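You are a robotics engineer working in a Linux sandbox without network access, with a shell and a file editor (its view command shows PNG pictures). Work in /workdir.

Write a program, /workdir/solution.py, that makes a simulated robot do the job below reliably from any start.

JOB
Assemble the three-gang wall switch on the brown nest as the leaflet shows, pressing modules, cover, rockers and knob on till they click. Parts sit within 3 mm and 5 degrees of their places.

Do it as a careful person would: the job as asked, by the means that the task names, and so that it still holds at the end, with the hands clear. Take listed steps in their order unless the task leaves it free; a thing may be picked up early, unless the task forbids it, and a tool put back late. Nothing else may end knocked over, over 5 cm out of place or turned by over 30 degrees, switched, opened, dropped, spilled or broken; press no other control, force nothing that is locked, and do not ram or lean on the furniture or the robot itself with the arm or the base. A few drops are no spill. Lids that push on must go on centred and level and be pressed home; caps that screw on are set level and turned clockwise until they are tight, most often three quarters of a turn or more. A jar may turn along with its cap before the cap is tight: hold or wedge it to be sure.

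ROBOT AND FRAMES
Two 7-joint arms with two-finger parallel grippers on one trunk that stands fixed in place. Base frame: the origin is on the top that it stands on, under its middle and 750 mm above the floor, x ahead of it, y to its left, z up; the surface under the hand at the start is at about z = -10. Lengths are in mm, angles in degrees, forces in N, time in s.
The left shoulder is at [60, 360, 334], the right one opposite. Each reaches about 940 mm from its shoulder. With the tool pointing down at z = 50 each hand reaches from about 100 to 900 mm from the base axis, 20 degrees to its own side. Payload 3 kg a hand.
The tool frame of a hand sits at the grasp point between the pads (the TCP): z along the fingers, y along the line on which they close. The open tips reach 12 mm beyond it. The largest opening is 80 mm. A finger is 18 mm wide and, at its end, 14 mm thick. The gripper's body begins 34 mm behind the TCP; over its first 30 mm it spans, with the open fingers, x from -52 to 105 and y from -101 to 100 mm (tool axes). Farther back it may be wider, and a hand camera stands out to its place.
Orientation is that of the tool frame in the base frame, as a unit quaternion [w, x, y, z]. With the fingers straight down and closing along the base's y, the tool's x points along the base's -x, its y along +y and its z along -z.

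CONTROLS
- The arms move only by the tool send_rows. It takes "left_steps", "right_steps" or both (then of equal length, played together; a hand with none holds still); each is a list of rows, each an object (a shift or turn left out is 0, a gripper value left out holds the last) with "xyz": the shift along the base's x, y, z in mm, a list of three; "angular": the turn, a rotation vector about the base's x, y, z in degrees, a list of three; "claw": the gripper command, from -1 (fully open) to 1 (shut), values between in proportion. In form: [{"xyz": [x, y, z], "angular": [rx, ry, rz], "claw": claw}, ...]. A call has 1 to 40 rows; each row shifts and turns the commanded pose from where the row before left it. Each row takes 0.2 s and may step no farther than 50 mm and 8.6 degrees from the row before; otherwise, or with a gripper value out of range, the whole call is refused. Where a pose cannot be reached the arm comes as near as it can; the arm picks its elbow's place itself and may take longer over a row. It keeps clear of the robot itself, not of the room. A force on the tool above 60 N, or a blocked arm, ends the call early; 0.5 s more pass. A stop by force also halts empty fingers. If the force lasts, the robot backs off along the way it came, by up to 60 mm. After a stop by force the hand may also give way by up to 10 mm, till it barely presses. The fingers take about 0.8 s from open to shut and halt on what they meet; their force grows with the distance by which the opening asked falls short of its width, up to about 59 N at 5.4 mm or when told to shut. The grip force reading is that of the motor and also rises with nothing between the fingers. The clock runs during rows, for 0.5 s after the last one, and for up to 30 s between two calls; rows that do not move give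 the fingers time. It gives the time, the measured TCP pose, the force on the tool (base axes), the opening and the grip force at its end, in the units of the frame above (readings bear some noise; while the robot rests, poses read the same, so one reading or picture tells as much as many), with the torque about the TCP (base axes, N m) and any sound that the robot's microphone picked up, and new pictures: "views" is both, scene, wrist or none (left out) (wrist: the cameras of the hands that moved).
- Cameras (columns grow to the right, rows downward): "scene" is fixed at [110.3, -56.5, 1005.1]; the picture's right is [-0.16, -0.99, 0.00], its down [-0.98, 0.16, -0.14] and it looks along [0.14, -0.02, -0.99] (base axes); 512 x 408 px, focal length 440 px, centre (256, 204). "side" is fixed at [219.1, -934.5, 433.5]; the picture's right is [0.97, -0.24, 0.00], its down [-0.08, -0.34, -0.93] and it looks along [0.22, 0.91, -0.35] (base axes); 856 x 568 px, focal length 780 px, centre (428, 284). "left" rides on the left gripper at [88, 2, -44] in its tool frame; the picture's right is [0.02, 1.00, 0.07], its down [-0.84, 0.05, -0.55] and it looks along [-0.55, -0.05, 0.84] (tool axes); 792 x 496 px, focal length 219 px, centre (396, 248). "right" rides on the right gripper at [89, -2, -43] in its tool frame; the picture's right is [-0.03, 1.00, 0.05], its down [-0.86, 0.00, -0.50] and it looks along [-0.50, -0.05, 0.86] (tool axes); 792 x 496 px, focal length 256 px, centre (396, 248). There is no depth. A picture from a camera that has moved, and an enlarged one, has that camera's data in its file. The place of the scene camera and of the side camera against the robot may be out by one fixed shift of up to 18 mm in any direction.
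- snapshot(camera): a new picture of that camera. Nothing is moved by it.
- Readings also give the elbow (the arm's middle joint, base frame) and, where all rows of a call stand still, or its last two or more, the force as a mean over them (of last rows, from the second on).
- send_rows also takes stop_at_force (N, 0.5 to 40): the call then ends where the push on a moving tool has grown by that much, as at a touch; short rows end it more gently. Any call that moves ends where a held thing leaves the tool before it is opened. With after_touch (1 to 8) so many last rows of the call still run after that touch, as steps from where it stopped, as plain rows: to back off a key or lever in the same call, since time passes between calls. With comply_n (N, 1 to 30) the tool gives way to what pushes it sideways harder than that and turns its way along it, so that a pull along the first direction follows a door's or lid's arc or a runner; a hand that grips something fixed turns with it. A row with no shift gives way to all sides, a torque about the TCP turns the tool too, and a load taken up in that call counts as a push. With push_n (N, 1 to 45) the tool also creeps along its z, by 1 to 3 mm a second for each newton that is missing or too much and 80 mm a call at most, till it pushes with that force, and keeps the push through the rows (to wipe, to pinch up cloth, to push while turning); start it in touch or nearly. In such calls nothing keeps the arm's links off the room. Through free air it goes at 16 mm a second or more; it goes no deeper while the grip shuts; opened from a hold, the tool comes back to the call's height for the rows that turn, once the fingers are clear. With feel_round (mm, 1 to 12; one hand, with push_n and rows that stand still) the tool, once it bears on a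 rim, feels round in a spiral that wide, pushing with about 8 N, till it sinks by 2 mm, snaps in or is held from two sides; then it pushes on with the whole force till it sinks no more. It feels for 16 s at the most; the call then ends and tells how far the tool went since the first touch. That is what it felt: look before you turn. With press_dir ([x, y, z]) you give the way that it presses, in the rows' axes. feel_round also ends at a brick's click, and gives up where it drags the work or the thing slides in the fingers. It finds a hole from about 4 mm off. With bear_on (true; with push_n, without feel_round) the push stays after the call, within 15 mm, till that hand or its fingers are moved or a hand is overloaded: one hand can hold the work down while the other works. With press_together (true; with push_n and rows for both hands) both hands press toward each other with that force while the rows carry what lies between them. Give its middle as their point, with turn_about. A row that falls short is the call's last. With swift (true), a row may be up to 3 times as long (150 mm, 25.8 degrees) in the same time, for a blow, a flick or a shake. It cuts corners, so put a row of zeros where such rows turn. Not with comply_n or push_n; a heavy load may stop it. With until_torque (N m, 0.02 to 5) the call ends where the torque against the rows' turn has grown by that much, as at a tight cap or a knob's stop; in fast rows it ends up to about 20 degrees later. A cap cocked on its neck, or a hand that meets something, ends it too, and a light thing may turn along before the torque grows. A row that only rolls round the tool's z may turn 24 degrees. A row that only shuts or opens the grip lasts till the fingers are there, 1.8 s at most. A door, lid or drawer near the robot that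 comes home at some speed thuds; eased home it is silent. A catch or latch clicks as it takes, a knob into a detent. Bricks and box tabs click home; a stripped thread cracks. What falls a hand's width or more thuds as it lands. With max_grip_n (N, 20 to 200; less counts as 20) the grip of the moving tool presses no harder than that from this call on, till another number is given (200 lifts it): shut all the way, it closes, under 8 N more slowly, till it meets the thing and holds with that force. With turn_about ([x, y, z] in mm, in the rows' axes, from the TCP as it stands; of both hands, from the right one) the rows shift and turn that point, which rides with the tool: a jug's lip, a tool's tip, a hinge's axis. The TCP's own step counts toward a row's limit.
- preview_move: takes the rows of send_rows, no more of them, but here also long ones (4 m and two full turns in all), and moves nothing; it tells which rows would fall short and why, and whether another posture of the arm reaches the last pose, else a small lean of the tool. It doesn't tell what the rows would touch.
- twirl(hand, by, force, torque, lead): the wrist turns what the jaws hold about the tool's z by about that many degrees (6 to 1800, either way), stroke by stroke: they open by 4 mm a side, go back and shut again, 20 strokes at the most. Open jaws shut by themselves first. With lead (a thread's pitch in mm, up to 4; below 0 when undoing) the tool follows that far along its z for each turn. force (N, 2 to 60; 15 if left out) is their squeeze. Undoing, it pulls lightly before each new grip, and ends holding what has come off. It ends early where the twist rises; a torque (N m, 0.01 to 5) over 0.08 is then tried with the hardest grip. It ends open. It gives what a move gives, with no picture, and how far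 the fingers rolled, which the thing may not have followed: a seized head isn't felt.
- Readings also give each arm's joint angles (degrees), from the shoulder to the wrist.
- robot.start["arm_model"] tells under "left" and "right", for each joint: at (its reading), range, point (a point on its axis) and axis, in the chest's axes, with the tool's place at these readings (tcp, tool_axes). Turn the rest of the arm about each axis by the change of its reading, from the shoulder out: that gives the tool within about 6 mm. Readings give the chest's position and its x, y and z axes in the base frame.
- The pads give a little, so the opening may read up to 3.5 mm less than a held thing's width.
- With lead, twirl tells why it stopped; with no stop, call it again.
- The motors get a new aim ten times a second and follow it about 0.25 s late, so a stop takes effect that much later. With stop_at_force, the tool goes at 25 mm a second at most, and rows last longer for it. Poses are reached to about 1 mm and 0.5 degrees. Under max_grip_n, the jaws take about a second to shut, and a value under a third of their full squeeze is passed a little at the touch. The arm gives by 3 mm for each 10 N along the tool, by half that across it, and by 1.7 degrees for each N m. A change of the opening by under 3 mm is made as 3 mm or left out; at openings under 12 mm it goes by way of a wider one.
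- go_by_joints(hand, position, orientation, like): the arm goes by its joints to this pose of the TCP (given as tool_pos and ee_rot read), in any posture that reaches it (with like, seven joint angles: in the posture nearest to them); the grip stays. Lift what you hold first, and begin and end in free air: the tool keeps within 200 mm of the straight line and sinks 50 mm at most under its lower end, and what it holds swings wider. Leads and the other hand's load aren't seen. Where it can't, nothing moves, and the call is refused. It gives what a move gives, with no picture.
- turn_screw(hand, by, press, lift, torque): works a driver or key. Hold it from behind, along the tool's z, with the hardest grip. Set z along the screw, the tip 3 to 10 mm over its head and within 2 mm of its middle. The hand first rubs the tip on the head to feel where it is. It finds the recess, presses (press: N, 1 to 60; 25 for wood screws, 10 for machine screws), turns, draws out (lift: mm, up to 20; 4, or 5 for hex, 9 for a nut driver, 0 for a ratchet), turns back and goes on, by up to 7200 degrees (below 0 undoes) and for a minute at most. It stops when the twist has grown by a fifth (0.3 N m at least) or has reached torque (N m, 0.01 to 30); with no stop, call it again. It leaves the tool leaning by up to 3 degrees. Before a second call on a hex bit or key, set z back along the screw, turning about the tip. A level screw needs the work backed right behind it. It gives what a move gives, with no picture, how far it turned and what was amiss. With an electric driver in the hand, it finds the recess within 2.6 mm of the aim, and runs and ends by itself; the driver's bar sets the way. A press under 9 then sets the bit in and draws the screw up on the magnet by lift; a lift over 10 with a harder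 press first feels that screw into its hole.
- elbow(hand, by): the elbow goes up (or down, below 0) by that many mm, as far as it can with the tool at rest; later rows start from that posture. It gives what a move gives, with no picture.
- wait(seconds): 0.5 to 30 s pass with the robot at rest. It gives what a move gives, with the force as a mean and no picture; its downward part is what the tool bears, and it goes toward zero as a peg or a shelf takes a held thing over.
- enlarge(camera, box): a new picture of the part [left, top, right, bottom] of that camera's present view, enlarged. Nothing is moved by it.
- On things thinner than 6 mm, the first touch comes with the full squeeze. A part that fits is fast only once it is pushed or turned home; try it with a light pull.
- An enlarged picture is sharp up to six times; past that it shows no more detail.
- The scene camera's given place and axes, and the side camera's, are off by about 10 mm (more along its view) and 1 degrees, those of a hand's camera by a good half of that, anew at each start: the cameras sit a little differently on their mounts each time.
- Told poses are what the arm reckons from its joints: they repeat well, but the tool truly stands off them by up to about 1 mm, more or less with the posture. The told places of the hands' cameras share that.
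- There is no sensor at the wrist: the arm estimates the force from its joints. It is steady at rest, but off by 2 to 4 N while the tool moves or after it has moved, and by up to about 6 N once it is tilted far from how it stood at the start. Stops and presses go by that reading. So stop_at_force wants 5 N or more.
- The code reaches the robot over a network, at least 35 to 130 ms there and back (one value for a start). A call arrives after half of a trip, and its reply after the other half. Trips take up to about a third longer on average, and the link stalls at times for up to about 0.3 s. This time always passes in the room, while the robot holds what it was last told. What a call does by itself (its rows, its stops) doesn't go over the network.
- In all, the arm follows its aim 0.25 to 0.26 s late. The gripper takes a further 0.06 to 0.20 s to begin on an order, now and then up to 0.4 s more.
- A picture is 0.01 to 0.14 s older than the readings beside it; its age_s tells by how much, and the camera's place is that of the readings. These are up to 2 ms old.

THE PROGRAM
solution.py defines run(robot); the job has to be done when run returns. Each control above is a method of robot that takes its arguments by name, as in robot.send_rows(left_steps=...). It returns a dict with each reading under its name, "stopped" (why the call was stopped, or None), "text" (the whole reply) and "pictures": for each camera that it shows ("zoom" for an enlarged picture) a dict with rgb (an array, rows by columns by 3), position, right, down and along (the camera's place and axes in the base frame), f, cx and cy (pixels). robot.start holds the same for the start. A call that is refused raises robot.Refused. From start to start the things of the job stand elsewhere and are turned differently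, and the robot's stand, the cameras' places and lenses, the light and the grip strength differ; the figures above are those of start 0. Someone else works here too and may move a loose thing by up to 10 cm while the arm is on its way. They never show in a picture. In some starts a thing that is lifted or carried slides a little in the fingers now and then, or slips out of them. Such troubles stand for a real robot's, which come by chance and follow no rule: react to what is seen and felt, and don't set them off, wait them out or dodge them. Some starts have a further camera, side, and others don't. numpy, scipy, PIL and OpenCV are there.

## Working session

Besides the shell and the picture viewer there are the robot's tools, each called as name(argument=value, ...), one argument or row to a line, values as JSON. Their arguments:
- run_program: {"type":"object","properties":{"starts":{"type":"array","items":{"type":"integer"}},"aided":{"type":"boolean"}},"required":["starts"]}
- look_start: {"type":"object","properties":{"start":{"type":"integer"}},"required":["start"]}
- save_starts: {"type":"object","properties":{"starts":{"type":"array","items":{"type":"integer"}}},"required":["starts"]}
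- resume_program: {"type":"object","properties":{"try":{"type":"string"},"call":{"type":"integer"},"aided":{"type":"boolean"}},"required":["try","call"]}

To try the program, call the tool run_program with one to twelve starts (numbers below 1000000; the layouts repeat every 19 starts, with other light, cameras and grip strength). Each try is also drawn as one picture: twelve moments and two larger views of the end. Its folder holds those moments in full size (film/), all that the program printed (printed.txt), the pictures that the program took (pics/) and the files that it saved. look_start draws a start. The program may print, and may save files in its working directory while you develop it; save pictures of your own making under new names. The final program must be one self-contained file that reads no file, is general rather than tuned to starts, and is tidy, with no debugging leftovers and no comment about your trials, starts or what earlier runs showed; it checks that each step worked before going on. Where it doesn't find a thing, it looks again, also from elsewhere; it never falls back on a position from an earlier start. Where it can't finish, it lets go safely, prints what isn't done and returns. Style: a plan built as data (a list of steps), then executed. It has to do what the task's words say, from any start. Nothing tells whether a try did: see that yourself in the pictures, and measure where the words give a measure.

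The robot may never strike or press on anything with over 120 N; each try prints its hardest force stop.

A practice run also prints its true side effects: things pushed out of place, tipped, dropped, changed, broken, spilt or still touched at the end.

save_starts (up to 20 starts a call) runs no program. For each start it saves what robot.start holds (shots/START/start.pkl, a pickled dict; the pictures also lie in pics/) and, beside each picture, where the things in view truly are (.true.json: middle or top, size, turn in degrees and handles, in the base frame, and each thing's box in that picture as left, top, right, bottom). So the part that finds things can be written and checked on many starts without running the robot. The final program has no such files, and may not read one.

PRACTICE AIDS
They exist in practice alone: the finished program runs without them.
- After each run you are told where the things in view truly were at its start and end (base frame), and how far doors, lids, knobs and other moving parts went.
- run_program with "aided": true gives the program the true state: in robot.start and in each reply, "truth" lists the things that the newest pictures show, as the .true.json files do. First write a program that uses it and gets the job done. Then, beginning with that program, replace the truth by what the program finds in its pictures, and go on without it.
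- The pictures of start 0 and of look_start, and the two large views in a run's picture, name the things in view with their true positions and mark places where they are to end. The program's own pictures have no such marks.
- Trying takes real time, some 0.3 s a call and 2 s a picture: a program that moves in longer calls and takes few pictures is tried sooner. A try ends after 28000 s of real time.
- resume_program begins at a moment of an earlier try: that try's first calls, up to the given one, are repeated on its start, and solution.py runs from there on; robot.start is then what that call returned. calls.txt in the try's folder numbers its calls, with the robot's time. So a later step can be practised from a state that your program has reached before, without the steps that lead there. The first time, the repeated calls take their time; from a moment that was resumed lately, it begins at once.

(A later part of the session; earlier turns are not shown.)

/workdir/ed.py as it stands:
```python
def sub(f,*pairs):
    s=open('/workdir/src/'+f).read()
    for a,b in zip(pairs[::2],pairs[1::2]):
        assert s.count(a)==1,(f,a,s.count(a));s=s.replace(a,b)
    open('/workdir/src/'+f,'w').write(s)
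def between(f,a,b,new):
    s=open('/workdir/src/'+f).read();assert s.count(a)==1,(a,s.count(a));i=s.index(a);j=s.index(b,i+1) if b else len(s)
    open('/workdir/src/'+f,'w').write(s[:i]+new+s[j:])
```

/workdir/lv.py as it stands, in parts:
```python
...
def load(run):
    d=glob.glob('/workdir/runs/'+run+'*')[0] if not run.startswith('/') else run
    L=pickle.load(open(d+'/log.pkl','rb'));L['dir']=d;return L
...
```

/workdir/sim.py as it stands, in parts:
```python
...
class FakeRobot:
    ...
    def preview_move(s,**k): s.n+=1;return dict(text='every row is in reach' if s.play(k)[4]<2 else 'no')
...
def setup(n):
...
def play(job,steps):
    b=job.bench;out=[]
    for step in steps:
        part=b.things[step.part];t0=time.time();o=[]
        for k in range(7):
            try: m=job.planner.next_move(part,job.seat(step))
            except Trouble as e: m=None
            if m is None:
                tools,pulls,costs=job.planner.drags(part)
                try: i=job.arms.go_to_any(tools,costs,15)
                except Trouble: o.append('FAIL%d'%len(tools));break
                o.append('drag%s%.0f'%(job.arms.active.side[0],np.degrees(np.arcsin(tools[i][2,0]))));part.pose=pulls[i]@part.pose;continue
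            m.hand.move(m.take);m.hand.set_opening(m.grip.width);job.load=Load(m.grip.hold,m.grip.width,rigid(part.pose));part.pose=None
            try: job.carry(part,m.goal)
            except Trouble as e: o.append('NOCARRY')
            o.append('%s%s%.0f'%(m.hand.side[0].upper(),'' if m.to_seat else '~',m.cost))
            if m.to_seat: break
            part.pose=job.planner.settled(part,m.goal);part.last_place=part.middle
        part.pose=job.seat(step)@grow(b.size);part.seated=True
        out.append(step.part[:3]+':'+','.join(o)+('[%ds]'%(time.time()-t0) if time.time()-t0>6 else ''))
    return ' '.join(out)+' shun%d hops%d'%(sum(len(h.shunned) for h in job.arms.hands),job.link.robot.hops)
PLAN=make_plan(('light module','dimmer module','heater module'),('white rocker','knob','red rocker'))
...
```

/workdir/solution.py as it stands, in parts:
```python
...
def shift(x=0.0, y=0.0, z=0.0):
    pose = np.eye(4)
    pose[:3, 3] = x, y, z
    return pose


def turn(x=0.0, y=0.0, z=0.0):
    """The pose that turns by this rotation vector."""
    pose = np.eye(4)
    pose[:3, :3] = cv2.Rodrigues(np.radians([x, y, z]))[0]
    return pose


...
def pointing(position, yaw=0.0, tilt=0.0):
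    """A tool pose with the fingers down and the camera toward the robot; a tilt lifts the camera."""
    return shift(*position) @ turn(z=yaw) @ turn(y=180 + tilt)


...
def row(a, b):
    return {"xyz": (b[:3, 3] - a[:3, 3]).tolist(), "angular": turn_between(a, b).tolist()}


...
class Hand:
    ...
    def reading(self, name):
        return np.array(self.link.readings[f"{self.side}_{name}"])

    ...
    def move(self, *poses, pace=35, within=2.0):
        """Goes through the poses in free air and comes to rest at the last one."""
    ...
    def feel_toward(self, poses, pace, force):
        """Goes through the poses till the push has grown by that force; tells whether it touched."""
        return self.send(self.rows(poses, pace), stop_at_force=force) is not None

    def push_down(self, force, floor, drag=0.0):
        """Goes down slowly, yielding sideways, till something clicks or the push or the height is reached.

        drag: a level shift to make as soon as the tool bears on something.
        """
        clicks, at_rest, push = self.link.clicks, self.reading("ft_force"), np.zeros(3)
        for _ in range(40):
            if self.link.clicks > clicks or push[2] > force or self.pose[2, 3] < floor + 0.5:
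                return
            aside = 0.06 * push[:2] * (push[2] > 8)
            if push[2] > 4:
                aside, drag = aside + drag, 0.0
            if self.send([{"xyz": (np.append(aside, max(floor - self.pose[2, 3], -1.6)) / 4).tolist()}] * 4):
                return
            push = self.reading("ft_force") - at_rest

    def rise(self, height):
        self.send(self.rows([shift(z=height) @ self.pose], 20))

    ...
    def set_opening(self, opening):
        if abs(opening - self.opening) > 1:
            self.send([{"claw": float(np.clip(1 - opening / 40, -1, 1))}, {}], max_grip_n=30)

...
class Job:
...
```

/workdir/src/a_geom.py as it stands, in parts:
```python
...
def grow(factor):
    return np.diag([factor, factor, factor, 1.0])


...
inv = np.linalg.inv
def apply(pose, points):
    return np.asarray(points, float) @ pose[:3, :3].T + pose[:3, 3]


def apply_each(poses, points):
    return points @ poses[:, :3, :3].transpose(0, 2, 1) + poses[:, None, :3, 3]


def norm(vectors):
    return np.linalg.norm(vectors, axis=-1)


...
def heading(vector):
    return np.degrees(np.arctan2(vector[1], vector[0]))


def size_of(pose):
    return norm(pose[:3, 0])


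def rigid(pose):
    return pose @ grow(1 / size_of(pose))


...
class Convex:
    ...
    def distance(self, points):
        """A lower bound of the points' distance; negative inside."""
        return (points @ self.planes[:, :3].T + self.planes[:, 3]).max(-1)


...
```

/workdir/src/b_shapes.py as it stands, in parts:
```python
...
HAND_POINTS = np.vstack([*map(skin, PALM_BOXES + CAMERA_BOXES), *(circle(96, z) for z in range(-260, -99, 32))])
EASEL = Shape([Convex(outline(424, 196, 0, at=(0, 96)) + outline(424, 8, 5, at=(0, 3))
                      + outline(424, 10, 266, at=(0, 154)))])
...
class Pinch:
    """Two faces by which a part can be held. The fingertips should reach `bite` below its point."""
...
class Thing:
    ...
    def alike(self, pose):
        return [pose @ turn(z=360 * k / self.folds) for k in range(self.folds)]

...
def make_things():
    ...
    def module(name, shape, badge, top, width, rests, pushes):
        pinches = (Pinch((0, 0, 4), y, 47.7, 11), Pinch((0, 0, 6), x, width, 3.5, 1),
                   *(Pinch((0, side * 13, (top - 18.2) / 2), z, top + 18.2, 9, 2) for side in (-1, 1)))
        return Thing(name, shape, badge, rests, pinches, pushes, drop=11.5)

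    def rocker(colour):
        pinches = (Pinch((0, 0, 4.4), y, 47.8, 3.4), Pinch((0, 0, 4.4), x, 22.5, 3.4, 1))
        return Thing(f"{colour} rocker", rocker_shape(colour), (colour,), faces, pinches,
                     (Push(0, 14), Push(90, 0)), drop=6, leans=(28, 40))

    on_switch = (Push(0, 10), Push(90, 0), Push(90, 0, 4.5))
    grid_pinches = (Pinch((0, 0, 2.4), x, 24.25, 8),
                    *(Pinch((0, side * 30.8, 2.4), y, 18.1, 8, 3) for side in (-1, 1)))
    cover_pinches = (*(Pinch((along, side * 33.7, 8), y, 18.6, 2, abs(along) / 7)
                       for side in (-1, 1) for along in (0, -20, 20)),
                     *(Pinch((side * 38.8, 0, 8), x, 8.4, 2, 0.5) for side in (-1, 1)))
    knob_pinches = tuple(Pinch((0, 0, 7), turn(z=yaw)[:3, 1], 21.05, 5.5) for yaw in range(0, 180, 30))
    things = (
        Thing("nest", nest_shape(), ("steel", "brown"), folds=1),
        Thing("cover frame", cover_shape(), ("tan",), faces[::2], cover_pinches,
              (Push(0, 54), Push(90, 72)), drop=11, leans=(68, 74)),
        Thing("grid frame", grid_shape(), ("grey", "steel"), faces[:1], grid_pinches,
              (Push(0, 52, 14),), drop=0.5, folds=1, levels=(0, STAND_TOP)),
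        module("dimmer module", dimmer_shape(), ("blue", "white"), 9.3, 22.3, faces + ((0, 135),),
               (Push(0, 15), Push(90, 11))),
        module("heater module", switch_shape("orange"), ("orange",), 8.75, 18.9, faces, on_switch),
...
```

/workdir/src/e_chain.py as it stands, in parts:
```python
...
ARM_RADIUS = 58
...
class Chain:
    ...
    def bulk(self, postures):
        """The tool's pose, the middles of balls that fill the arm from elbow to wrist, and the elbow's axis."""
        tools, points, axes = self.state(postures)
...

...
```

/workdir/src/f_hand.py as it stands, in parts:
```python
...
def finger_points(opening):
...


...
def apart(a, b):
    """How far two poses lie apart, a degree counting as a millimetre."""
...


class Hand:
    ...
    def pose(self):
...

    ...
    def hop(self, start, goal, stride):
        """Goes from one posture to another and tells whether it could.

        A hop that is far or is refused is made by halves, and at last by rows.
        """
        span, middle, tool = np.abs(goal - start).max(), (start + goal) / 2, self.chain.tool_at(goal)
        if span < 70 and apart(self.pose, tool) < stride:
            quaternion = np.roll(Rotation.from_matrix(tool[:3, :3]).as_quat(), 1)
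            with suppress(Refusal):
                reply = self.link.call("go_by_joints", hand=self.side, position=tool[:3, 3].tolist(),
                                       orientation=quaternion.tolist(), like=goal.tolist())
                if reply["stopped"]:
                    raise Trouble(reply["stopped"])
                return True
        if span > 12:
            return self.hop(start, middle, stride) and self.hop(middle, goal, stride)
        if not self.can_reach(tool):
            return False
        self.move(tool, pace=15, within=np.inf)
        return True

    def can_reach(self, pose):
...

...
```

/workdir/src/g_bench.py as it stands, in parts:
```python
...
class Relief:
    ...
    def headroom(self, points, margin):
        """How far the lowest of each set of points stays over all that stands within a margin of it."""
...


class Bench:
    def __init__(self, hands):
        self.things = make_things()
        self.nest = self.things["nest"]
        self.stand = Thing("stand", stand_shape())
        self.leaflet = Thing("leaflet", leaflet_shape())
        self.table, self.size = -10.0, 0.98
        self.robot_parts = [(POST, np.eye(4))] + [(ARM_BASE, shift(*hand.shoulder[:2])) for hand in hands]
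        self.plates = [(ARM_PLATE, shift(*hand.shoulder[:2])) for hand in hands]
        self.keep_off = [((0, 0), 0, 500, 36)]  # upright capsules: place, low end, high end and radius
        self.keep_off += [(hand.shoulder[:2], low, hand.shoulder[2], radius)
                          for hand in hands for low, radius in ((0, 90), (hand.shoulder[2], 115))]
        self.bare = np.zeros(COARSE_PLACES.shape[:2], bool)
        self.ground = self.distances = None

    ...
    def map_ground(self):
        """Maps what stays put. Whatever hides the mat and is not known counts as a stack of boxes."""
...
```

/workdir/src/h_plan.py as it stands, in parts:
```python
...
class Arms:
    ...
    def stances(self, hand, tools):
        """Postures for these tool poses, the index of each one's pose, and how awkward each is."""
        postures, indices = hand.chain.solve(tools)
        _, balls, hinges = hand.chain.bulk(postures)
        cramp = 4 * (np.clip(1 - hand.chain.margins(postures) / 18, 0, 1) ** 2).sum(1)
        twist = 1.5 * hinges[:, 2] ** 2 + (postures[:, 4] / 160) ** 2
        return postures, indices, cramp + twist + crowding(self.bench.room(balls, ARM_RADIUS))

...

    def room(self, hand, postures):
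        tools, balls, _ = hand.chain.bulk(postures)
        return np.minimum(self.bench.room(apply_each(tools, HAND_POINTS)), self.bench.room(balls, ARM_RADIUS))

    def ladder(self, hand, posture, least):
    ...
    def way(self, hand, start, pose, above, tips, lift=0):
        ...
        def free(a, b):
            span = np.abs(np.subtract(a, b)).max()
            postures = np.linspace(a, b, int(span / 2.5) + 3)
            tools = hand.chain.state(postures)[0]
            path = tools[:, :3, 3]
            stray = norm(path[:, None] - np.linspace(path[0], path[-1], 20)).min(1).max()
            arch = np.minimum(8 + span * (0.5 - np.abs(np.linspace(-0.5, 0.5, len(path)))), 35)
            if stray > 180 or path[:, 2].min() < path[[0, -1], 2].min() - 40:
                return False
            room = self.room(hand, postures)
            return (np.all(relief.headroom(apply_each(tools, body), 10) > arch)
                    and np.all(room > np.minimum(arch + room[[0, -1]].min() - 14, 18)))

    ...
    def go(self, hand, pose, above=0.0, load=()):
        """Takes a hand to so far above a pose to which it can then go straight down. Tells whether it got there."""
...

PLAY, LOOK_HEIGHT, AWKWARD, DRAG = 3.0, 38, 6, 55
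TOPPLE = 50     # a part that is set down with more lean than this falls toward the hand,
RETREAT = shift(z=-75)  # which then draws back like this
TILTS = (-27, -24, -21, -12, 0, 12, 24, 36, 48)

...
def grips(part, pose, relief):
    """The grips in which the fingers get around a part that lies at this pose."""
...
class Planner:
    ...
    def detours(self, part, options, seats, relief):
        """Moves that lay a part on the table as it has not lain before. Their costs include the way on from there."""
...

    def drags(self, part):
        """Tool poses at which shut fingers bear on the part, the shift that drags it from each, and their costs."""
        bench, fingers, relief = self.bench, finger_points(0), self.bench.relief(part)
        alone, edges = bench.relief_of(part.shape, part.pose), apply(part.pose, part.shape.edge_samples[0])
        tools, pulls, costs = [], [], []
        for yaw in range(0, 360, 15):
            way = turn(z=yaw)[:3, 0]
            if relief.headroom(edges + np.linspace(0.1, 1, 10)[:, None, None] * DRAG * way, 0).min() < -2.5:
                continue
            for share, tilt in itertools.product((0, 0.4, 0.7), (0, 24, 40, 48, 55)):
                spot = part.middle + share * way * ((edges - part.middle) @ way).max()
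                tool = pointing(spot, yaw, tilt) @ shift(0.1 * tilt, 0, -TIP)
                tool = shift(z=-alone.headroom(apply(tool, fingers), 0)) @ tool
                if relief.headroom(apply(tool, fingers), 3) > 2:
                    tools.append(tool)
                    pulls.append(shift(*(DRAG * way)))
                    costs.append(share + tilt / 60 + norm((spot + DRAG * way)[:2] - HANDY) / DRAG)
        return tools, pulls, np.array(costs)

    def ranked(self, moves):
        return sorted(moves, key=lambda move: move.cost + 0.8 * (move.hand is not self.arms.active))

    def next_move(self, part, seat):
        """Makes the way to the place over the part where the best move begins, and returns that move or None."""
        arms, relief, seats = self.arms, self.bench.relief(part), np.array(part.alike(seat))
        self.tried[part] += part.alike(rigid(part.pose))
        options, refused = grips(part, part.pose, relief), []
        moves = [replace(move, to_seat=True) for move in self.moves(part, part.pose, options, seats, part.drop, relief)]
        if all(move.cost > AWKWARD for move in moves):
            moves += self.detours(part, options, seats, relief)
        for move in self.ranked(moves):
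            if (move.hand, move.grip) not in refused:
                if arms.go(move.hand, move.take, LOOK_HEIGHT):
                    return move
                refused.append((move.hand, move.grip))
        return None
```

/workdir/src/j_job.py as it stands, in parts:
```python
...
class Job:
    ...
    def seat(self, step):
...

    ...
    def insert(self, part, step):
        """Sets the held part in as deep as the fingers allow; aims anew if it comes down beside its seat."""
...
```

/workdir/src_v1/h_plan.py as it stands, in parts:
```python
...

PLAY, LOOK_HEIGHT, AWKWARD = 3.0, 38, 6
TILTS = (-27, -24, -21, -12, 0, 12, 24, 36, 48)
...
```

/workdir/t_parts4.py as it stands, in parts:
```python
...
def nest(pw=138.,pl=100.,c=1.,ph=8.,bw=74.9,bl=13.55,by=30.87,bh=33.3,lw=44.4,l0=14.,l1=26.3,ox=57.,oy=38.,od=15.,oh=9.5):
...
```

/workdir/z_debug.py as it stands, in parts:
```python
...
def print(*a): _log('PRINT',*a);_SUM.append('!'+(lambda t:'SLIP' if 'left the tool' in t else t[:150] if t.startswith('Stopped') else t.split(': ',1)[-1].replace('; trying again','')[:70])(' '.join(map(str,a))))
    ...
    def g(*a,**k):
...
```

```bash
cd /workdir && n=$(grep -n "push_n" runs/038_start11/debug.txt | head -1 | cut -d: -f1); sed -n "$((n-5)),$((n+2))p" runs/038_start11/debug.txt | cut -c1-330; grep -E "push_n|recognise white" runs/038_start11/debug.txt | grep -v "0.[0-2][0-9] *\($\|fit\)" | cut -c1-220 | head -20; grep -n "push_n" runs/038_start11/calls.txt | head -2 | cut -c1-600
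```

```text
 403   judge recognise white rocker v74 0.85 fit#195 q0.91 [ 183.2 -369.5   -6.1] yaw-243.8 tilt0.0 d [ 0.3 -0.   0.1]
 405     go_b l 0  t488 [206.7, -363.7, 49.5] F [0.3, -1.8, 0.3] w 29.7 q [62 66  9 64 49 71 55]  
 405     send l 2  t488 [206.5, -362.5, 30.8] F [1.3, -1.2, -0.1] w 29.7   
 405     send l 2  t490 [206.3, -362.7, 31.0] F [1.3, -1.5, -0.2] w 0.0   
 407     send l 13 {'stop_at_force': 6} t493 [206.9, -363.8, 15.7] F [0.9, -2.2, 4.3] w 0.0 q [62 71  9 60 49 70 54]  
 409     send l 24 {'push_n': 7, 'press_dir': [0, 0, -1]} t498 [256.7, -351.2, 9.6] F [-6.1, -2.9, 5.2] w 0.0 q [59 74  8 54 47 74 55]  
 410     send l 2  t499 [259.6, -348.7, 35.0] F [0.6, -0.6, -1.5] w 0.0   
 410 PRINT white rocker: no hand could grip it where it lay; trying again
  58   judge recognise white rocker v32 0.77 fit#61 q0.91 [ 181.6 -370.5   -6.1] yaw-243.8 tilt0.0 d [ 0.2 -0.1  0.1]
 403   judge recognise white rocker v74 0.85 fit#195 q0.91 [ 183.2 -369.5   -6.1] yaw-243.8 tilt0.0 d [ 0.3 -0.   0.1]
 409     send l 24 {'push_n': 7, 'press_dir': [0, 0, -1]} t498 [256.7, -351.2, 9.6] F [-6.1, -2.9, 5.2] w 0.0 q [59 74  8 54 47 74 55]  
 415   judge recognise white rocker v76 0.83 fit#203 q0.93 [ 177.1 -369.4   -6.1] yaw-249.1 tilt0.0 d [ 0.4 -0.3  0.1]
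 419   judge recognise white rocker v78 0.83 fit#211 q0.92 [ 177.4 -368.9   -6.1] yaw-249.2 tilt0.0 d [ 0.4 -0.5  0.2]
 425     send l 24 {'push_n': 7, 'press_dir': [0, 0, -1]} t525 [251.4, -351.9, 9.2] F [-7.3, -1.1, 9.0] w 0.0 q [58 74  9 55 46 73 55]  
 430   judge recognise white rocker v80 0.83 fit#220 q0.92 [ 177.3 -368.9   -6.1] yaw-249.1 tilt0.0 d [-0.8 -0.4  0.1]
 434   judge recognise white rocker v82 0.83 fit#227 q0.92 [ 177.5 -368.9   -6.1] yaw-249.2 tilt0.0 d [ 0.3 -0.3  0.2]
 440     send l 24 {'push_n': 7, 'press_dir': [0, 0, -1]} t548 [251.1, -351.4, 9.2] F [-4.4, -5.0, 5.5] w 0.0 q [58 74 10 55 46 73 55]  
 446   judge recognise white rocker v84 0.82 fit#240 q0.93 [ 173.5 -369.4   -6.1] yaw-250.3 tilt0.0 d [-0.6  0.2  0.1]
 450   judge recognise white rocker v86 0.81 fit#246 q0.92 [ 174.  -369.4   -6.1] yaw-250.3 tilt0.0 d [ 0.  -0.3  0.2]
 457     send l 24 {'push_n': 7, 'press_dir': [0, 0, -1]} t575 [248.6, -350.8, 9.2] F [-3.6, -2.9, 6.0] w 0.0 q [59 74  9 55 46 74 54]  
 462   judge recognise white rocker v88 0.81 fit#254 q0.92 [ 173.5 -369.4   -6.1] yaw-250.2 tilt0.0 d [-0.4  0.4  0.1]
 466   judge recognise white rocker v90 0.81 fit#265 q0.92 [ 173.7 -369.4   -6.1] yaw-250.2 tilt0.0 d [-0.3 -0.3  0.1]
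 472     send l 24 {'push_n': 7, 'press_dir': [0, 0, -1]} t598 [246.8, -352.3, 9.4] F [-6.4, -3.0, 6.9] w 0.0 q [58 74 10 56 46 73 55]  
 480   judge recognise white rocker v92 0.56 fit#293 q0.67 [ 171.1 -369.5    3.7] yaw-70.5 tilt179.6 d [1.8 0.6 0.5]
 493   judge recognise white rocker v94 0.47 fit#330 q0.56 [ 169.8 -370.     4.3] yaw-70.6 tilt179.6 d [0.8 0.3 1.4]
 496   judge recognise white rocker v95 0.38 fit#341 q0.48 [   9.6 -257.4    4.6] yaw-111.4 tilt87.0 d [ 1.  0. -0.]
 506     send l 24 {'push_n': 7, 'press_dir': [0, 0, -1]} t640 [243.0, -353.3, 9.4] F [-6.3, -0.6, 6.6] w 0.0 q [60 73  8 56 48 74 54]  
 535   judge recognise white rocker v101 0.42 fit#465 q0.53 [ 166.1 -372.2    3.3] yaw-248.9 tilt176.5 d [0.6 0.3 2.9]
```

```bash
cd /workdir && cat > /tmp/s3.py <<'E'
import sys;sys.path.insert(0,'/workdir')
from sim import *
np.set_printoptions(precision=1,suppress=True,linewidth=200)
job=setup(14);b=job.bench;L=pickle.load(open('/workdir/runs/038_start14/log.pkl','rb'))
print('sim leaflet',b.leaflet.pose[:3,3],heading(b.leaflet.pose[:3,0]),size_of(b.leaflet.pose),'real',L['leaflet'][:3,3],heading(L['leaflet'][:3,0]),size_of(L['leaflet']))
print('nest',b.nest.pose[:3,3],L['nest'][:3,3])
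b.leaflet.pose=L['leaflet'];b.map_ground();h=job.arms.right
Q=np.array([[4,-7,25,138,92,-25,-76],[-3,-5,32,139,100,-26,-84],[-3,-4,30,142,106,-26,-88],[-2,-3,28,140,119,-26,-101]],float)
T,balls,_=h.chain.bulk(Q)
for t,ba in zip(T,balls):
    P=apply(t,HAND_POINTS);d=EASEL.solids[0].distance(apply(inv(b.leaflet.pose),P));F=apply(t,finger_points(21))
    print(t[:3,3],t[:3,2],'room',b.room(P[None]),b.room(ba[None],58),'easel',d.min(),HAND_POINTS[d.argmin()],P[d.argmin()],'fingers',b.room(F[None]))
E
python3 /tmp/s3.py
```

```text
sim leaflet [ 348.4 -329.7   -2.4] -105.00000000000001 0.9738095238095239 real [ 347.3 -330.8   -1.6] -104.76950878950827 0.9792048071174219
nest [ 294.8 -297.4   -2. ] [ 293.6 -296.3   -0.9]
[ 575.6 -265.4  368.1] [ 0.8 -0.1 -0.6] room [62.4] [133.2] easel 55.04935479758899 [104. -20. -43.] [ 478.9 -290.9  312.7] fingers [106.5]
[ 555.7 -278.1  326.7] [ 0.7 -0.1 -0.7] room [51.7] [132.1] easel 50.775995896853736 [ 72. -20. -43.] [ 475.  -300.4  306.2] fingers [61.5]
[ 528.8 -307.1  285.8] [ 0.7 -0.2 -0.7] room [37.6] [123.9] easel 34.871661456785205 [  6.7  85.5 -34. ] [ 506.9 -217.7  291.8] fingers [17.7]
[ 510.6 -307.8  266.6] [ 0.6 -0.2 -0.8] room [35.5] [129.4] easel 31.949628134843685 [-20. 101. -34.] [ 512.8 -201.8  289.1] fingers [-4.]
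```

```bash
cd /workdir && cat mkx.sh; grep -h -o "preview.*" runs/0*/debug.txt | sed -E 's/[-0-9.]+/N/g' | cut -c1-250 | sort | uniq -c | sort -rn | head -12; cat > exp10_tail.py <<'E'

def run(robot):
    import re
    job=Job(robot);F=open('out.txt','w')
    for hand in job.arms.hands: hand.move(shift(-30, 0, 390 - hand.pose[2, 3]) @ hand.pose, within=5)
    L,R=job.arms.left,job.arms.right
    L.move(L.parking,within=5)
    base=np.array([60,-360,0.])
    def probe(h,bear,tilt,off,z=12):
        w=turn(z=bear)[:3,0]
        a=pointing(base+260*w+[0,0,150],bear+off,tilt);b=pointing(base+240*w+[0,0,z],bear+off,tilt)
        rows=[row(h.pose,a),row(a,b),{'xyz':(-40*w).tolist()}]+[{'xyz':(-3.5*w).tolist()}]*36
        t=robot.preview_move(**{h.side+'_steps':rows})['text']
        print(h.side,bear,tilt,off,z,t[:700],file=F)
        m=re.findall(r'short by ([0-9.]+) mm',t);r=re.search(r'row (\d+)',t)
        return '%d'%(200-3.5*(int(r.group(1))-4)) if r else 'all'
    for h in (R,L):
        if h is L: R.move(R.parking,within=5);L.move(pointing((400,0,380),0,30),within=5)
        h.move(pointing((400,-300,380),0,30),within=5)
        for op in (28,0):
            h.set_opening(op)
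            for bear in ((-20,0,50,-67) if op else (-20,)):
                print(h.side,'op',op,'bear',bear,' | '.join('t%d '%t+','.join(probe(h,bear,t,o) for o in((-30,-15,0,15,30) if bear==-20 and op else (0,))) for t in (24,36,44,48,52,56,62)))
E
cat src/*.py exp10_tail.py > solution.py
```

```text
cat src/a_geom.py src/b_shapes.py src/c_fit.py src/e_chain.py x_hand.py x_common.py exp5.py > solution.py
     13 preview right hand would fall short: row N (row N: the arm would meet the robot's body; short by N mm and N degrees; no clear posture reaches the last pose from here; it does with the tool turned by [N, N, N] degrees about the base axes)
     11 preview right hand would fall short: row N (row N: the arm would meet the robot's body; short by N mm and N degrees; another posture of the arm reaches the last pose)
      8 preview left hand would fall short: row N (row N: the arm would meet the robot's body; short by N mm and N degrees; no clear posture reaches the last pose from here; it does with the tool turned by [N, N, N] degrees about the base axes)
      5 preview right hand would fall short: row N, N, N, N, N (row N: the arm would meet the robot's body; short by N mm and N degrees; another posture of the arm reaches the last pose)
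      4 preview left hand would fall short: row N, N, N, N, N, N, N, N, N, N, N, N, N, N, N, N, N, N, N (row N: the arm would meet the other arm; short by N mm and N degrees; another posture of the arm reaches the last pose)
      4 preview left hand would fall short: row N, N (row N: the arm would meet the other arm; short by N mm and N degrees; no clear posture reaches the last pose from here; it does with the tool turned by [N, N, N] degrees about the base axes)
      3 preview right hand would fall short: row N, N, N, N (row N: the arm would meet the robot's body; short by N mm and N degrees; another posture of the arm reaches the last pose)
      3 preview right hand would fall short: row N, N, N (row N: the arm would meet the robot's body; short by N mm and N degrees; no clear posture reaches the last pose from here; it does with the tool turned by [N, N, N] degrees about the base axes)
      3 preview left hand would fall short: row N, N, N, N, N, N, N, N, N, N, N, N, N, N, N, N, N, N, N, N, N, N, N, N, N, N, N, N, N, N, N, N, N (row N: the arm would meet the other arm; short by N mm and N degrees; another posture of the a
      2 preview right hand would fall short: row N, N, N, N, N, N (row N: the arm would meet the robot's body; short by N mm and N degrees; another posture of the arm reaches the last pose)
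      2 preview right hand would fall short: row N (row N: joint N, N at its end (N is at the shoulder); short by N mm and N degrees; no clear posture reaches the last pose from here; it does with the tool turned by [N, N, N] degrees about the base axes)
      2 preview left hand would fall short: row N, N, N, N, N, N, N, N, N, N, N, N, N, N, N, N, N, N, N, N, N, N, N, N, N, N, N, N, N, N, N, N, N, N (row N: the arm would meet the other arm; short by N mm and N degrees; another posture of 
```

run_program(
  starts=[30],
  aided=true,
)

```text
start 30: the program crashed; ended at 31 s after 75 calls; force stops 0; side effects: none; picture: runs/039_start30/film.png
truly, at the start (base frame, mm): grid frame middle [231.0, 128.0, 8.0], turned -88.0 degrees; light switch module middle [348.0, -168.0, 4.0], turned -149.0 degrees; dimmer module middle [192.0, 41.0, 4.0], turned -65.0 degrees; heater switch module middle [345.0, -238.0, 4.0], turned -163.0 degrees; cover frame middle [366.0, 255.0, -1.0], turned -101.0 degrees; white rocker middle [183.0, -370.0, -2.0], turned -64.0 degrees; red rocker middle [202.0, -101.0, -2.0], turned -30.0 degrees; dimmer knob middle [161.0, -174.0, 0.0], turned -42.0 degrees; switch bench bin middle [510.0, 385.0, 23.0], turned -124.0 degrees; switch leaflet middle [575.0, -65.0, 120.0], turned -68.0 degrees; switch bench bin middle [523.0, 605.0, 23.0], turned -112.0 degrees; boxed wall switch middle [625.0, -351.0, 95.0], turned -85.0 degrees; strip leaflet middle [909.0, 106.0, 120.0], turned 93.0 degrees; boxed wall switch middle [627.0, -351.0, 55.0], turned -88.0 degrees; boxed wall switch middle [629.0, -351.0, 14.0], turned -91.0 degrees
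truly, at the end (base frame, mm): grid frame middle [231.0, 128.0, 8.0], turned -88.0 degrees; light switch module middle [348.0, -168.0, 4.0], turned -149.0 degrees; dimmer module middle [192.0, 41.0, 4.0], turned -65.0 degrees; heater switch module middle [345.0, -238.0, 4.0], turned -163.0 degrees; cover frame middle [366.0, 255.0, -1.0], turned -101.0 degrees; white rocker middle [183.0, -370.0, -2.0], turned -64.0 degrees; red rocker middle [202.0, -101.0, -2.0], turned -30.0 degrees; dimmer knob middle [161.0, -174.0, 0.0], turned -42.0 degrees; boxed wall switch middle [625.0, -351.0, 95.0], turned -85.0 degrees; switch leaflet middle [575.0, -65.0, 120.0], turned -68.0 degrees; boxed wall switch middle [627.0, -351.0, 55.0], turned -88.0 degrees; boxed wall switch middle [629.0, -351.0, 14.0], turned -91.0 degrees
right op 28 bear -20 t24 165,172,172,172,165 | t36 147,147,147,147,144 | t44 133,133,133,137,133 | t48 130,126,126,130,126 | t52 123,119,119,123,123 | t56 116,112,112,116,116 | t62 105,102,102,102,105
right op 28 bear 0 t24 172 | t36 151 | t44 137 | t48 130 | t52 119 | t56 112 | t62 102
right op 28 bear 50 t24 175 | t36 151 | t44 137 | t48 130 | t52 123 | t56 116 | t62 105
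right op 28 bear -67 t24 165 | t36 140 | t44 126 | t48 119 | t52 112 | t56 105 | t62 95
right op 0 bear -20 t24 172 | t36 147 | t44 133 | t48 126 | t52 119 | t56 112 | t62 102
Traceback (most recent call last):
  File "solution.py", line 2068, in run
    h.move(pointing((400,-300,380),0,30),within=5)
    ~~~~~~^^^^^^^^^^^^^^^^^^^^^^^^^^^^^^^^^^^^^^^^
  File "solution.py", line 913, in move
    raise Trouble(f"the {self.side} hand fell short of its aim")
<run_path>.Trouble: the left hand fell short of its aim
```

```bash
cd /workdir && cat > e1.py <<'E'
from ed import *
sub('b_shapes.py',
'''        pinches = (Pinch((0, 0, 4), y, 47.7, 11), Pinch((0, 0, 6), x, width, 3.5, 1),
''','''        pinches = (Pinch((0, 0, 4), y, 47.7, 11),
                   *(Pinch((0, along, 6), x, width, 3.5, 1 + abs(along) / 4) for along in (0, -13, 13)),
''',
'''        pinches = (Pinch((0, 0, 4.4), y, 47.8, 3.4), Pinch((0, 0, 4.4), x, 22.5, 3.4, 1))
''','''        pinches = (Pinch((0, 0, 4.4), y, 47.8, 3.4),
                   *(Pinch((0, along, 4.4), x, 22.5, 3.4, 1 + abs(along) / 4) for along in (0, -14, 14, -21, 21)))
''',
'''    knob_pinches = tuple(Pinch((0, 0, 7), turn(z=yaw)[:3, 1], 21.05, 5.5) for yaw in range(0, 180, 30))
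''','''    knob_pinches = tuple(Pinch(apply(turn(z=yaw), (off, 0, 7)), turn(z=yaw)[:3, 1], 21.05, 5.5 - 0.4 * abs(off), abs(off))
                         for off in (0, -5, 5, -8, 8) for yaw in range(0, 180, 20 if off else 30))
''')
sub('g_bench.py','((0, 90), (hand','((0, 87), (hand')
sub('f_hand.py','''        if not self.can_reach(tool):
            return False
        self.move(tool, pace=15, within=np.inf)
        return True
''','''        self.move(tool, pace=15, within=np.inf)
        return apart(self.pose, tool) < 15
''')
sub('h_plan.py',
'''        twist = 1.5 * hinges[:, 2] ** 2 + (postures[:, 4] / 160) ** 2
''','''        twist = 1.5 * hinges[:, 2] ** 2 + np.where(np.abs(postures[:, 4]) < 95, (postures[:, 4] / 120) ** 2, np.inf)
''',
'''    def room(self, hand, postures):
        tools, balls, _ = hand.chain.bulk(postures)
        return np.minimum(self.bench.room(apply_each(tools, HAND_POINTS)), self.bench.room(balls, ARM_RADIUS))
''','''    def room(self, hand, postures, body=HAND_POINTS):
        tools, balls, _ = hand.chain.bulk(postures)
        return np.minimum(self.bench.room(apply_each(tools, body)), self.bench.room(balls, ARM_RADIUS))
''',
'''            room = self.room(hand, postures)
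            return''','''            room = self.room(hand, postures, body)
            return''',
'PLAY, LOOK_HEIGHT, AWKWARD, DRAG = 3.0, 38, 6, 55','PLAY, LOOK_HEIGHT, AWKWARD = 3.0, 38, 6',
'TILTS = (-27, -24, -21, -12, 0, 12, 24, 36, 48)','TILTS = (-30, -27, -24, -21, -12, 0, 12, 24, 36, 48)')
between('h_plan.py','    def drags(self','    def ranked','')
between('h_plan.py','    def next_move',None,'''    def next_move(self, part, seat, due):
        """Makes the way to the place over the part where the best move begins, and returns that move or None.

        A part that is not due yet is only laid aside.
        """
        arms, relief, seats = self.arms, self.bench.relief(part), np.array(part.alike(seat))
        self.tried[part] += part.alike(rigid(part.pose))
        options, refused = grips(part, part.pose, relief), []
        moves = [replace(move, to_seat=True)
                 for move in self.moves(part, part.pose, options, seats, part.drop, relief) if due]
        if all(move.cost > AWKWARD for move in moves):
            moves += self.detours(part, options, seats, relief)
        for move in self.ranked(moves):
            if (move.hand, move.grip) not in refused:
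                if arms.go(move.hand, move.take, LOOK_HEIGHT):
                    return move
                refused.append((move.hand, move.grip))
        return None


''')
between('../sim.py','''            try: m=job.planner.next_move''','''            m.hand.move(m.take)''','''            part=b.things[step.part];m=job.planner.next_move(part,job.seat(step),True)
            if m is None:
                o2=min((s for s in PLAN if not b.things[s.part].seated and s is not step),key=lambda s:norm(b.things[s.part].middle-part.middle),default=None)
                if o2: part=b.things[o2.part];m=job.planner.next_move(part,job.seat(o2),False);o.append('['+part.name[:3]+']')
                if m is None: o.append('FAIL');part=b.things[step.part];break
''')
E
python3 e1.py; OMP_NUM_THREADS=1 timeout 570 python3 sim.py
```

```text
0 gri:R2 dim:R~8,R4 hea:R~8,R4 lig:L~8,R3 cov:L2 red:L1 whi:L1 kno:L2 shun0 hops88
1 gri:R2 dim:R~9,R3 hea:L~9,L3 lig:R4 cov:R2 red:L1 whi:L2 kno:L1 shun0 hops77
2 gri:R2 dim:R4 hea:L4 lig:L~9,R3 cov:R2 red:L1 whi:L1 kno:L0 shun0 hops65
3 gri:R2 dim:L~6,L3 hea:L3 lig:L4 cov:L2 red:L1 whi:L1 kno:L0 shun1 hops69
4 gri:R1 dim:R5 hea:R4 lig:R~10,R3 cov:R2 red:L1 whi:L1 kno:L0 shun0 hops100
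5 gri:R1 dim:R~6,R4[7s] hea:L3 lig:R4 cov:R2 red:R2 whi:R2 kno:R2 shun0 hops74
6 gri:R1 dim:L3 hea:L4 lig:R4 cov:R2 red:L~4,L1[6s] whi:L1 kno:L0 shun0 hops73
7 gri:R2 dim:R4 hea:R~11,R4 lig:R~5,R3[6s] cov:R2 red:R2 whi:L1 kno:L0 shun0 hops73
8 gri:R2 dim:R4 hea:L3 lig:L~5,R3[10s] cov:R2 red:R1 whi:R1 kno:R0 shun0 hops61
9 gri:R2 dim:L5 hea:L3 lig:L~5,R3 cov:R2 red:R1 whi:L1 kno:L0 shun0 hops68
10 gri:R2 dim:R~8,R3 hea:L3 lig:L~7,R3 cov:R2 red:L1 whi:R1 kno:L1 shun0 hops93
11 gri:R1 dim:R4 hea:L3 lig:L~7,R3 cov:R2 red:R2 whi:L~7,L0[6s] kno:L0 shun0 hops78
12 gri:R2 dim:L3 hea:L4 lig:L4 cov:L2 red:L1 whi:L0 kno:L0 shun0 hops54
13 gri:R1 dim:L4 hea:L5 lig:L6 cov:L2 red:L1 whi:L0 kno:L0 shun1 hops64
14 gri:L2 dim:R~23,R~8,L1[18s] hea:L~24,L~12,L6[18s] lig:L~23,L~9,L4[16s] cov:L2 red:R~7,L5[14s] whi:R~7,L2[10s] kno:FAIL shun0 hops168
15 gri:R1 dim:R4 hea:L3 lig:L~8,R3 cov:R2 red:R1 whi:R1 kno:L0 shun0 hops83
16 gri:R2 dim:L4 hea:L3 lig:L~5,R3 cov:R2 red:R5 whi:L1 kno:L0 shun0 hops71
17 gri:R2 dim:L5 hea:L4 lig:R6 cov:R2 red:R1 whi:R2 kno:R1 shun0 hops58
18 gri:R2 dim:R~7,R3 hea:R4 lig:R4 cov:R2 red:L1 whi:L1 kno:L0 shun0 hops73
```

```bash
cd /workdir && cat > /tmp/s2.py <<'E'
import sys;sys.path.insert(0,'/workdir')
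from sim import *
np.set_printoptions(precision=1,suppress=True,linewidth=200)
def tp2(T): return '%s yaw%.0f tilt%.0f'%(T[:3,3],heading(T[:3,1])-90,np.degrees(np.arcsin(np.clip(T[2,0],-1,1))))
job=setup(14);b=job.bench
for s in PLAN[:7]: p=b.things[s.part];p.pose=job.seat(s)@grow(b.size);p.seated=True
s=PLAN[7];part=b.things[s.part];rel=b.relief(part);opts=grips(part,part.pose,rel)
print(part.middle,len(opts),b.table)
takes=rigid(part.pose)@np.array([g.hold for g in opts]);body=apply_each(takes,HAND_POINTS)
room=b.room(body);head=rel.headroom(body,6)
for i in np.argsort(-np.minimum(room,head+1))[:8]: g=opts[i];print('bite%.1f c%.1f'%(g.bite,g.cost),tp2(takes[i]),'room %.1f head %.1f'%(room[i],head[i]),[job.arms.stances(h,takes[i][None])[2].min(initial=99).round(1) for h in job.arms.hands])
E
OMP_NUM_THREADS=1 python3 /tmp/s2.py
```

```text
[ 159.  -398.     4.8] 660 -2.0
bite2.3 c9.0 [ 168.1 -400.1   17.1] yaw-193 tilt-30 room 7.2 head 4.4 [np.float64(99.0), np.float64(99.0)]
bite3.5 c6.0 [ 165.3 -399.5   15.9] yaw-193 tilt-30 room 4.3 head 3.2 [np.float64(99.0), np.float64(99.0)]
bite2.3 c8.9 [ 168.  -400.1   17. ] yaw-193 tilt-27 room 3.5 head 10.1 [np.float64(99.0), np.float64(99.0)]
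bite2.3 c9.0 [ 164.6 -405.5   17.1] yaw-233 tilt-30 room 3.0 head 4.4 [np.float64(99.0), np.float64(99.0)]
bite3.5 c5.9 [ 165.1 -399.4   15.8] yaw-193 tilt-27 room 0.6 head 8.9 [np.float64(99.0), np.float64(99.0)]
bite3.5 c6.0 [ 162.9 -403.2   15.9] yaw-233 tilt-30 room 0.5 head 3.2 [np.float64(99.0), np.float64(99.0)]
bite2.3 c8.9 [ 168.1 -396.9   17. ] yaw-173 tilt-27 room 0.3 head 2.4 [np.float64(3.3), np.float64(99.0)]
bite2.3 c8.8 [ 167.8 -400.    16.9] yaw-193 tilt-24 room -0.1 head 15.9 [np.float64(99.0), np.float64(99.0)]
```

```bash
cd /workdir && cat >> /tmp/s2.py <<'E'
i=np.argsort(-np.minimum(room,head+1))[0]
for h in job.arms.hands:
    Q,_,E=job.arms.stances(h,takes[i][None]);_,balls,_=h.chain.bulk(Q)
    for q,e,ba in list(zip(Q,E,balls))[:12]: print(h.side,q.round(),e,np.array([b.room(x[None,None],58)[0] for x in ba]).round())
E
OMP_NUM_THREADS=1 python3 /tmp/s2.py | tail -n +10
```

```text
right [  17.   42.  -40.  155. -135.  -30.  -56.] inf [155. 113.  88.  86.  66.  28. 159. 159. -19.  79.]
right [  13.   41.  -36.  154. -140.  -29.  -51.] inf [155. 114.  90.  89.  62.  22. 159. 159. -23.  69.]
right [  10.   40.  -33.  153. -144.  -28.  -46.] inf [155. 115.  93.  92.  57.  17. 159. 159. -25.  60.]
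right [   7.   39.  -29.  153. -148.  -27.  -41.] inf [154. 115.  94.  93.  54.  11. 159. 159. -26.  51.]
right [   4.   38.  -26.  152. -153.  -26.  -36.] inf [154. 116.  96.  93.  50.   7. 159. 159. -26.  42.]
right [   1.   37.  -22.  152. -157.  -25.  -31.] inf [154. 117.  98.  91.  47.   4. 159. 159. -25.  33.]
right [  -1.   37.  -19.  151. -161.  -25.  -26.] inf [154. 117.  99.  89.  44.   0. 159. 159. -25.  25.]
right [-26.  36.  13. 151. 161. -25.  19.] inf [154. 117.  99.  88.  43.  -2. 159. 159.  19. -24.]
right [-29.  36.  17. 152. 157. -25.  24.] inf [154. 117.  98.  90.  45.   1. 158. 159.  27. -25.]
right [-32.  37.  20. 152. 153. -26.  29.] inf [154. 116.  96.  91.  48.   4. 158. 159.  36. -26.]
right [-35.  37.  24. 153. 149. -27.  34.] inf [154. 115.  94.  92.  52.   8. 158. 159.  44. -26.]
right [-38.  38.  28. 153. 144. -28.  39.] inf [154. 114.  93.  92.  56.  13. 158. 159.  53. -25.]
```

```bash
cd /workdir && cat > exp10_tail.py <<'E'

def run(robot):
    import re
    job=Job(robot);F=open('out.txt','w')
    for hand in job.arms.hands: hand.move(shift(-30, 0, 390 - hand.pose[2, 3]) @ hand.pose, within=5)
    L,R=job.arms.left,job.arms.right
    R.move(pointing(R.shoulder + [340, 0, 46], 0, 30),R.parking,within=5)
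    h=L;h.move(pointing((330,150,380),0,0),within=5);h.set_opening(26);out=[]
    for t in (0,50,56,62,70,-27,-32,-38):
        h.move(pointing((330,100,110),90,t),within=5);h.move(pointing((330,100,55),90,t),within=5)
        s=h.feel_toward([pointing((330,100,0),90,t)],2,6)
        low=lambda P:apply(h.pose,P)[:,2].min()
        out.append('t%d(%.1f) z%.1f F%.0f body%.1f fing%.1f'%(t,np.degrees(np.arcsin(h.pose[2,0])),h.pose[2,3],h.reading('ft_force')[2],low(HAND_POINTS),low(finger_points(26))));h.rise(80)
    print(' | '.join(out))
    base=np.array([60,-360,0.])
    def probe(h,bear,tilt,yaw,z=17):
        w=turn(z=bear)[:3,0]
        a=pointing(base+150*w+[0,0,z+30],yaw,tilt);b=pointing(base+140*w+[0,0,z],yaw,tilt)
        rows=[row(h.pose,a),row(a,b)]+[{'xyz':(-1.0*w).tolist()}]*38
        t=robot.preview_move(**{h.side+'_steps':rows})['text']
        print(h.side,bear,tilt,yaw,z,t[:700],file=F)
        r=re.search(r'row ([\d, ]+)',t)
        bad={int(x) for x in r.group(1).replace(',',' ').split()} if r else set()
        ok=[142-k for k in range(2,41) if k not in bad]
        return '%d'%min(ok) if ok else '-'
    h.move(pointing((300,50,250),150,0),pointing((280,-100,200),180,-20),within=5)
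    for bear in(-21,0): print(bear,' | '.join('t%d '%t+','.join(probe(h,bear,t,y) for y in (-165,-173,-180,-187,-195)) for t in (-24,-27,-30,-33)))
E
cat src/*.py exp10_tail.py > solution.py
```

```text
(no output)
```

run_program(
  starts=[14],
  aided=true,
)

```text
start 14: the program crashed; ended at 83 s after 38 calls; force stops 0; side effects: none; picture: runs/040_start14/film.png
truly, at the start (base frame, mm): grid frame middle [252.0, -121.0, 13.0], turned -96.0 degrees; light switch module middle [212.0, -237.0, 9.0], turned -31.0 degrees; dimmer module middle [365.0, -656.0, 9.0], turned -161.0 degrees; heater switch module middle [151.0, -248.0, 9.0], turned -72.0 degrees; cover frame middle [113.0, -145.0, 4.0], turned 3.0 degrees; white rocker middle [117.0, -494.0, 3.0], turned -118.0 degrees; red rocker middle [162.0, -645.0, 3.0], turned -83.0 degrees; dimmer knob middle [159.0, -398.0, 5.0], turned 67.0 degrees; switch bench bin middle [614.0, 93.0, 28.0], turned -73.0 degrees; switch leaflet middle [439.0, -354.0, 128.0], turned -105.0 degrees
truly, at the end (base frame, mm): grid frame middle [252.0, -121.0, 13.0], turned -96.0 degrees; light switch module middle [212.0, -237.0, 9.0], turned -31.0 degrees; dimmer module middle [365.0, -656.0, 9.0], turned -161.0 degrees; heater switch module middle [151.0, -248.0, 9.0], turned -72.0 degrees; cover frame middle [113.0, -145.0, 4.0], turned 3.0 degrees; white rocker middle [117.0, -494.0, 3.0], turned -118.0 degrees; red rocker middle [162.0, -645.0, 3.0], turned -83.0 degrees; dimmer knob middle [159.0, -398.0, 5.0], turned 67.0 degrees; switch bench bin middle [614.0, 93.0, 28.0], turned -73.0 degrees; switch bench bin middle [632.0, 299.0, 28.0], turned -96.0 degrees; boxed wall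 switch middle [528.0, -678.0, 97.0], turned -120.0 degrees; boxed wall switch middle [530.0, -679.0, 58.0], turned -123.0 degrees; switch leaflet middle [439.0, -354.0, 128.0], turned -105.0 degrees
Traceback (most recent call last):
  File "solution.py", line 2045, in run
    h.move(pointing((330,100,110),90,t),within=5);h.move(pointing((330,100,55),90,t),within=5)
                                                  ~~~~~~^^^^^^^^^^^^^^^^^^^^^^^^^^^^^^^^^^^^^^
  File "solution.py", line 916, in move
    raise Trouble(f"the {self.side} hand fell short of its aim")
<run_path>.Trouble: the left hand fell short of its aim
```

```bash
cd /workdir && python3 - <<'E'
s=open('exp10_tail.py').read()
a=s.index("    for t in (0,50");b=s.index("    base=np")
s=s[:a]+'''    for t in (0,50,56,62,70,-1,-27,-32,-38):
        y=90 if t>=0 else -90
        try:
            if t==-1: h.move(pointing((330,100,150),0,0),within=50)
            h.move(pointing((330,50,110),y,t),within=50);h.move(pointing((330,50,55),y,t),within=5)
            s=h.feel_toward([pointing((330,50,0),y,t)],2,6)
            low=lambda P:apply(h.pose,P)[:,2].min()
            print('t%d(%.1f) z%.1f F%.0f body%.1f fing%.1f'%(t,np.degrees(np.arcsin(h.pose[2,0])),h.pose[2,3],h.reading('ft_force')[2],low(HAND_POINTS),low(finger_points(26))),s)
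        except Trouble as e: print(t,e)
        h.rise(80)
'''+s[b:]
s=s.replace("h.move(pointing((300,50,250),150,0),pointing((280,-100,200),180,-20),within=5)","h.move(pointing((330,50,250),0,0),pointing((300,50,250),150,0),pointing((280,-100,200),180,-20),within=500);print(h.reading('joint angles'))")
open('exp10_tail.py','w').write(s)
E
cat src/*.py exp10_tail.py > solution.py
```

```text
(no output)
```

run_program(
  starts=[14],
  aided=true,
)

```text
start 14: the program ran to its end; ended at 109 s after 83 calls; force stops 0; side effects: none; picture: runs/041_start14/film.png
truly, at the start (base frame, mm): grid frame middle [252.0, -121.0, 13.0], turned -96.0 degrees; light switch module middle [212.0, -237.0, 9.0], turned -31.0 degrees; dimmer module middle [365.0, -656.0, 9.0], turned -161.0 degrees; heater switch module middle [151.0, -248.0, 9.0], turned -72.0 degrees; cover frame middle [113.0, -145.0, 4.0], turned 3.0 degrees; white rocker middle [117.0, -494.0, 3.0], turned -118.0 degrees; red rocker middle [162.0, -645.0, 3.0], turned -83.0 degrees; dimmer knob middle [159.0, -398.0, 5.0], turned 67.0 degrees; switch bench bin middle [614.0, 93.0, 28.0], turned -73.0 degrees; switch leaflet middle [439.0, -354.0, 128.0], turned -105.0 degrees
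truly, at the end (base frame, mm): grid frame middle [252.0, -121.0, 13.0], turned -96.0 degrees; light switch module middle [212.0, -237.0, 9.0], turned -31.0 degrees; dimmer module middle [365.0, -656.0, 9.0], turned -161.0 degrees; heater switch module middle [151.0, -248.0, 9.0], turned -72.0 degrees; cover frame middle [113.0, -145.0, 4.0], turned 3.0 degrees; white rocker middle [117.0, -494.0, 3.0], turned -118.0 degrees; red rocker middle [162.0, -645.0, 3.0], turned -83.0 degrees; dimmer knob middle [159.0, -398.0, 5.0], turned 67.0 degrees; switch bench bin middle [614.0, 93.0, 28.0], turned -73.0 degrees; boxed wall switch middle [528.0, -678.0, 97.0], turned -120.0 degrees; boxed wall switch middle [530.0, -679.0, 58.0], turned -123.0 degrees; switch leaflet middle [439.0, -354.0, 128.0], turned -105.0 degrees
t0(0.4) z10.4 F4 body44.1 fing-1.6 True
t50(50.0) z12.9 F-2 body3.9 fing-1.5 True
t56(56.0) z16.2 F-1 body-0.1 fing2.2 True
t62(62.2) z23.4 F-1 body-0.2 fing10.0 True
t70(70.0) z31.9 F-1 body-0.6 fing19.5 True
t-1(-1.1) z10.8 F-0 body44.3 fing-1.3 True
t-27(-27.1) z13.3 F0 body4.2 fing-1.3 True
t-32(-32.3) z13.5 F-1 body-5.7 fing-1.3 True
t-38(-37.6) z17.6 F-0 body-11.9 fing2.7 True
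[-28.4 -72.1  71.2 146.5  64.9  85.3 118.3]
-21 t-24 -,-,-,-,- | t-27 -,-,-,-,- | t-30 -,-,-,-,- | t-33 -,-,-,-,-
0 t-24 -,-,-,-,- | t-27 -,-,-,-,- | t-30 -,-,-,-,- | t-33 -,-,-,-,-
```

```bash
cd /workdir && python3 - <<'E'
s=open('exp10_tail.py').read()
a=s.index("    for t in (0,50");b=s.index("    base=np")
s=s[:a]+s[b:]
s=s.replace("pointing((300,50,250),150,0),pointing((280,-100,200),180,-20)","pointing((300,50,250),-120,0),pointing((300,-100,200),-175,-10),pointing((260,-200,150),-175,-20)")
open('exp10_tail.py','w').write(s)
E
cat src/*.py exp10_tail.py > solution.py
```

```text
(no output)
```

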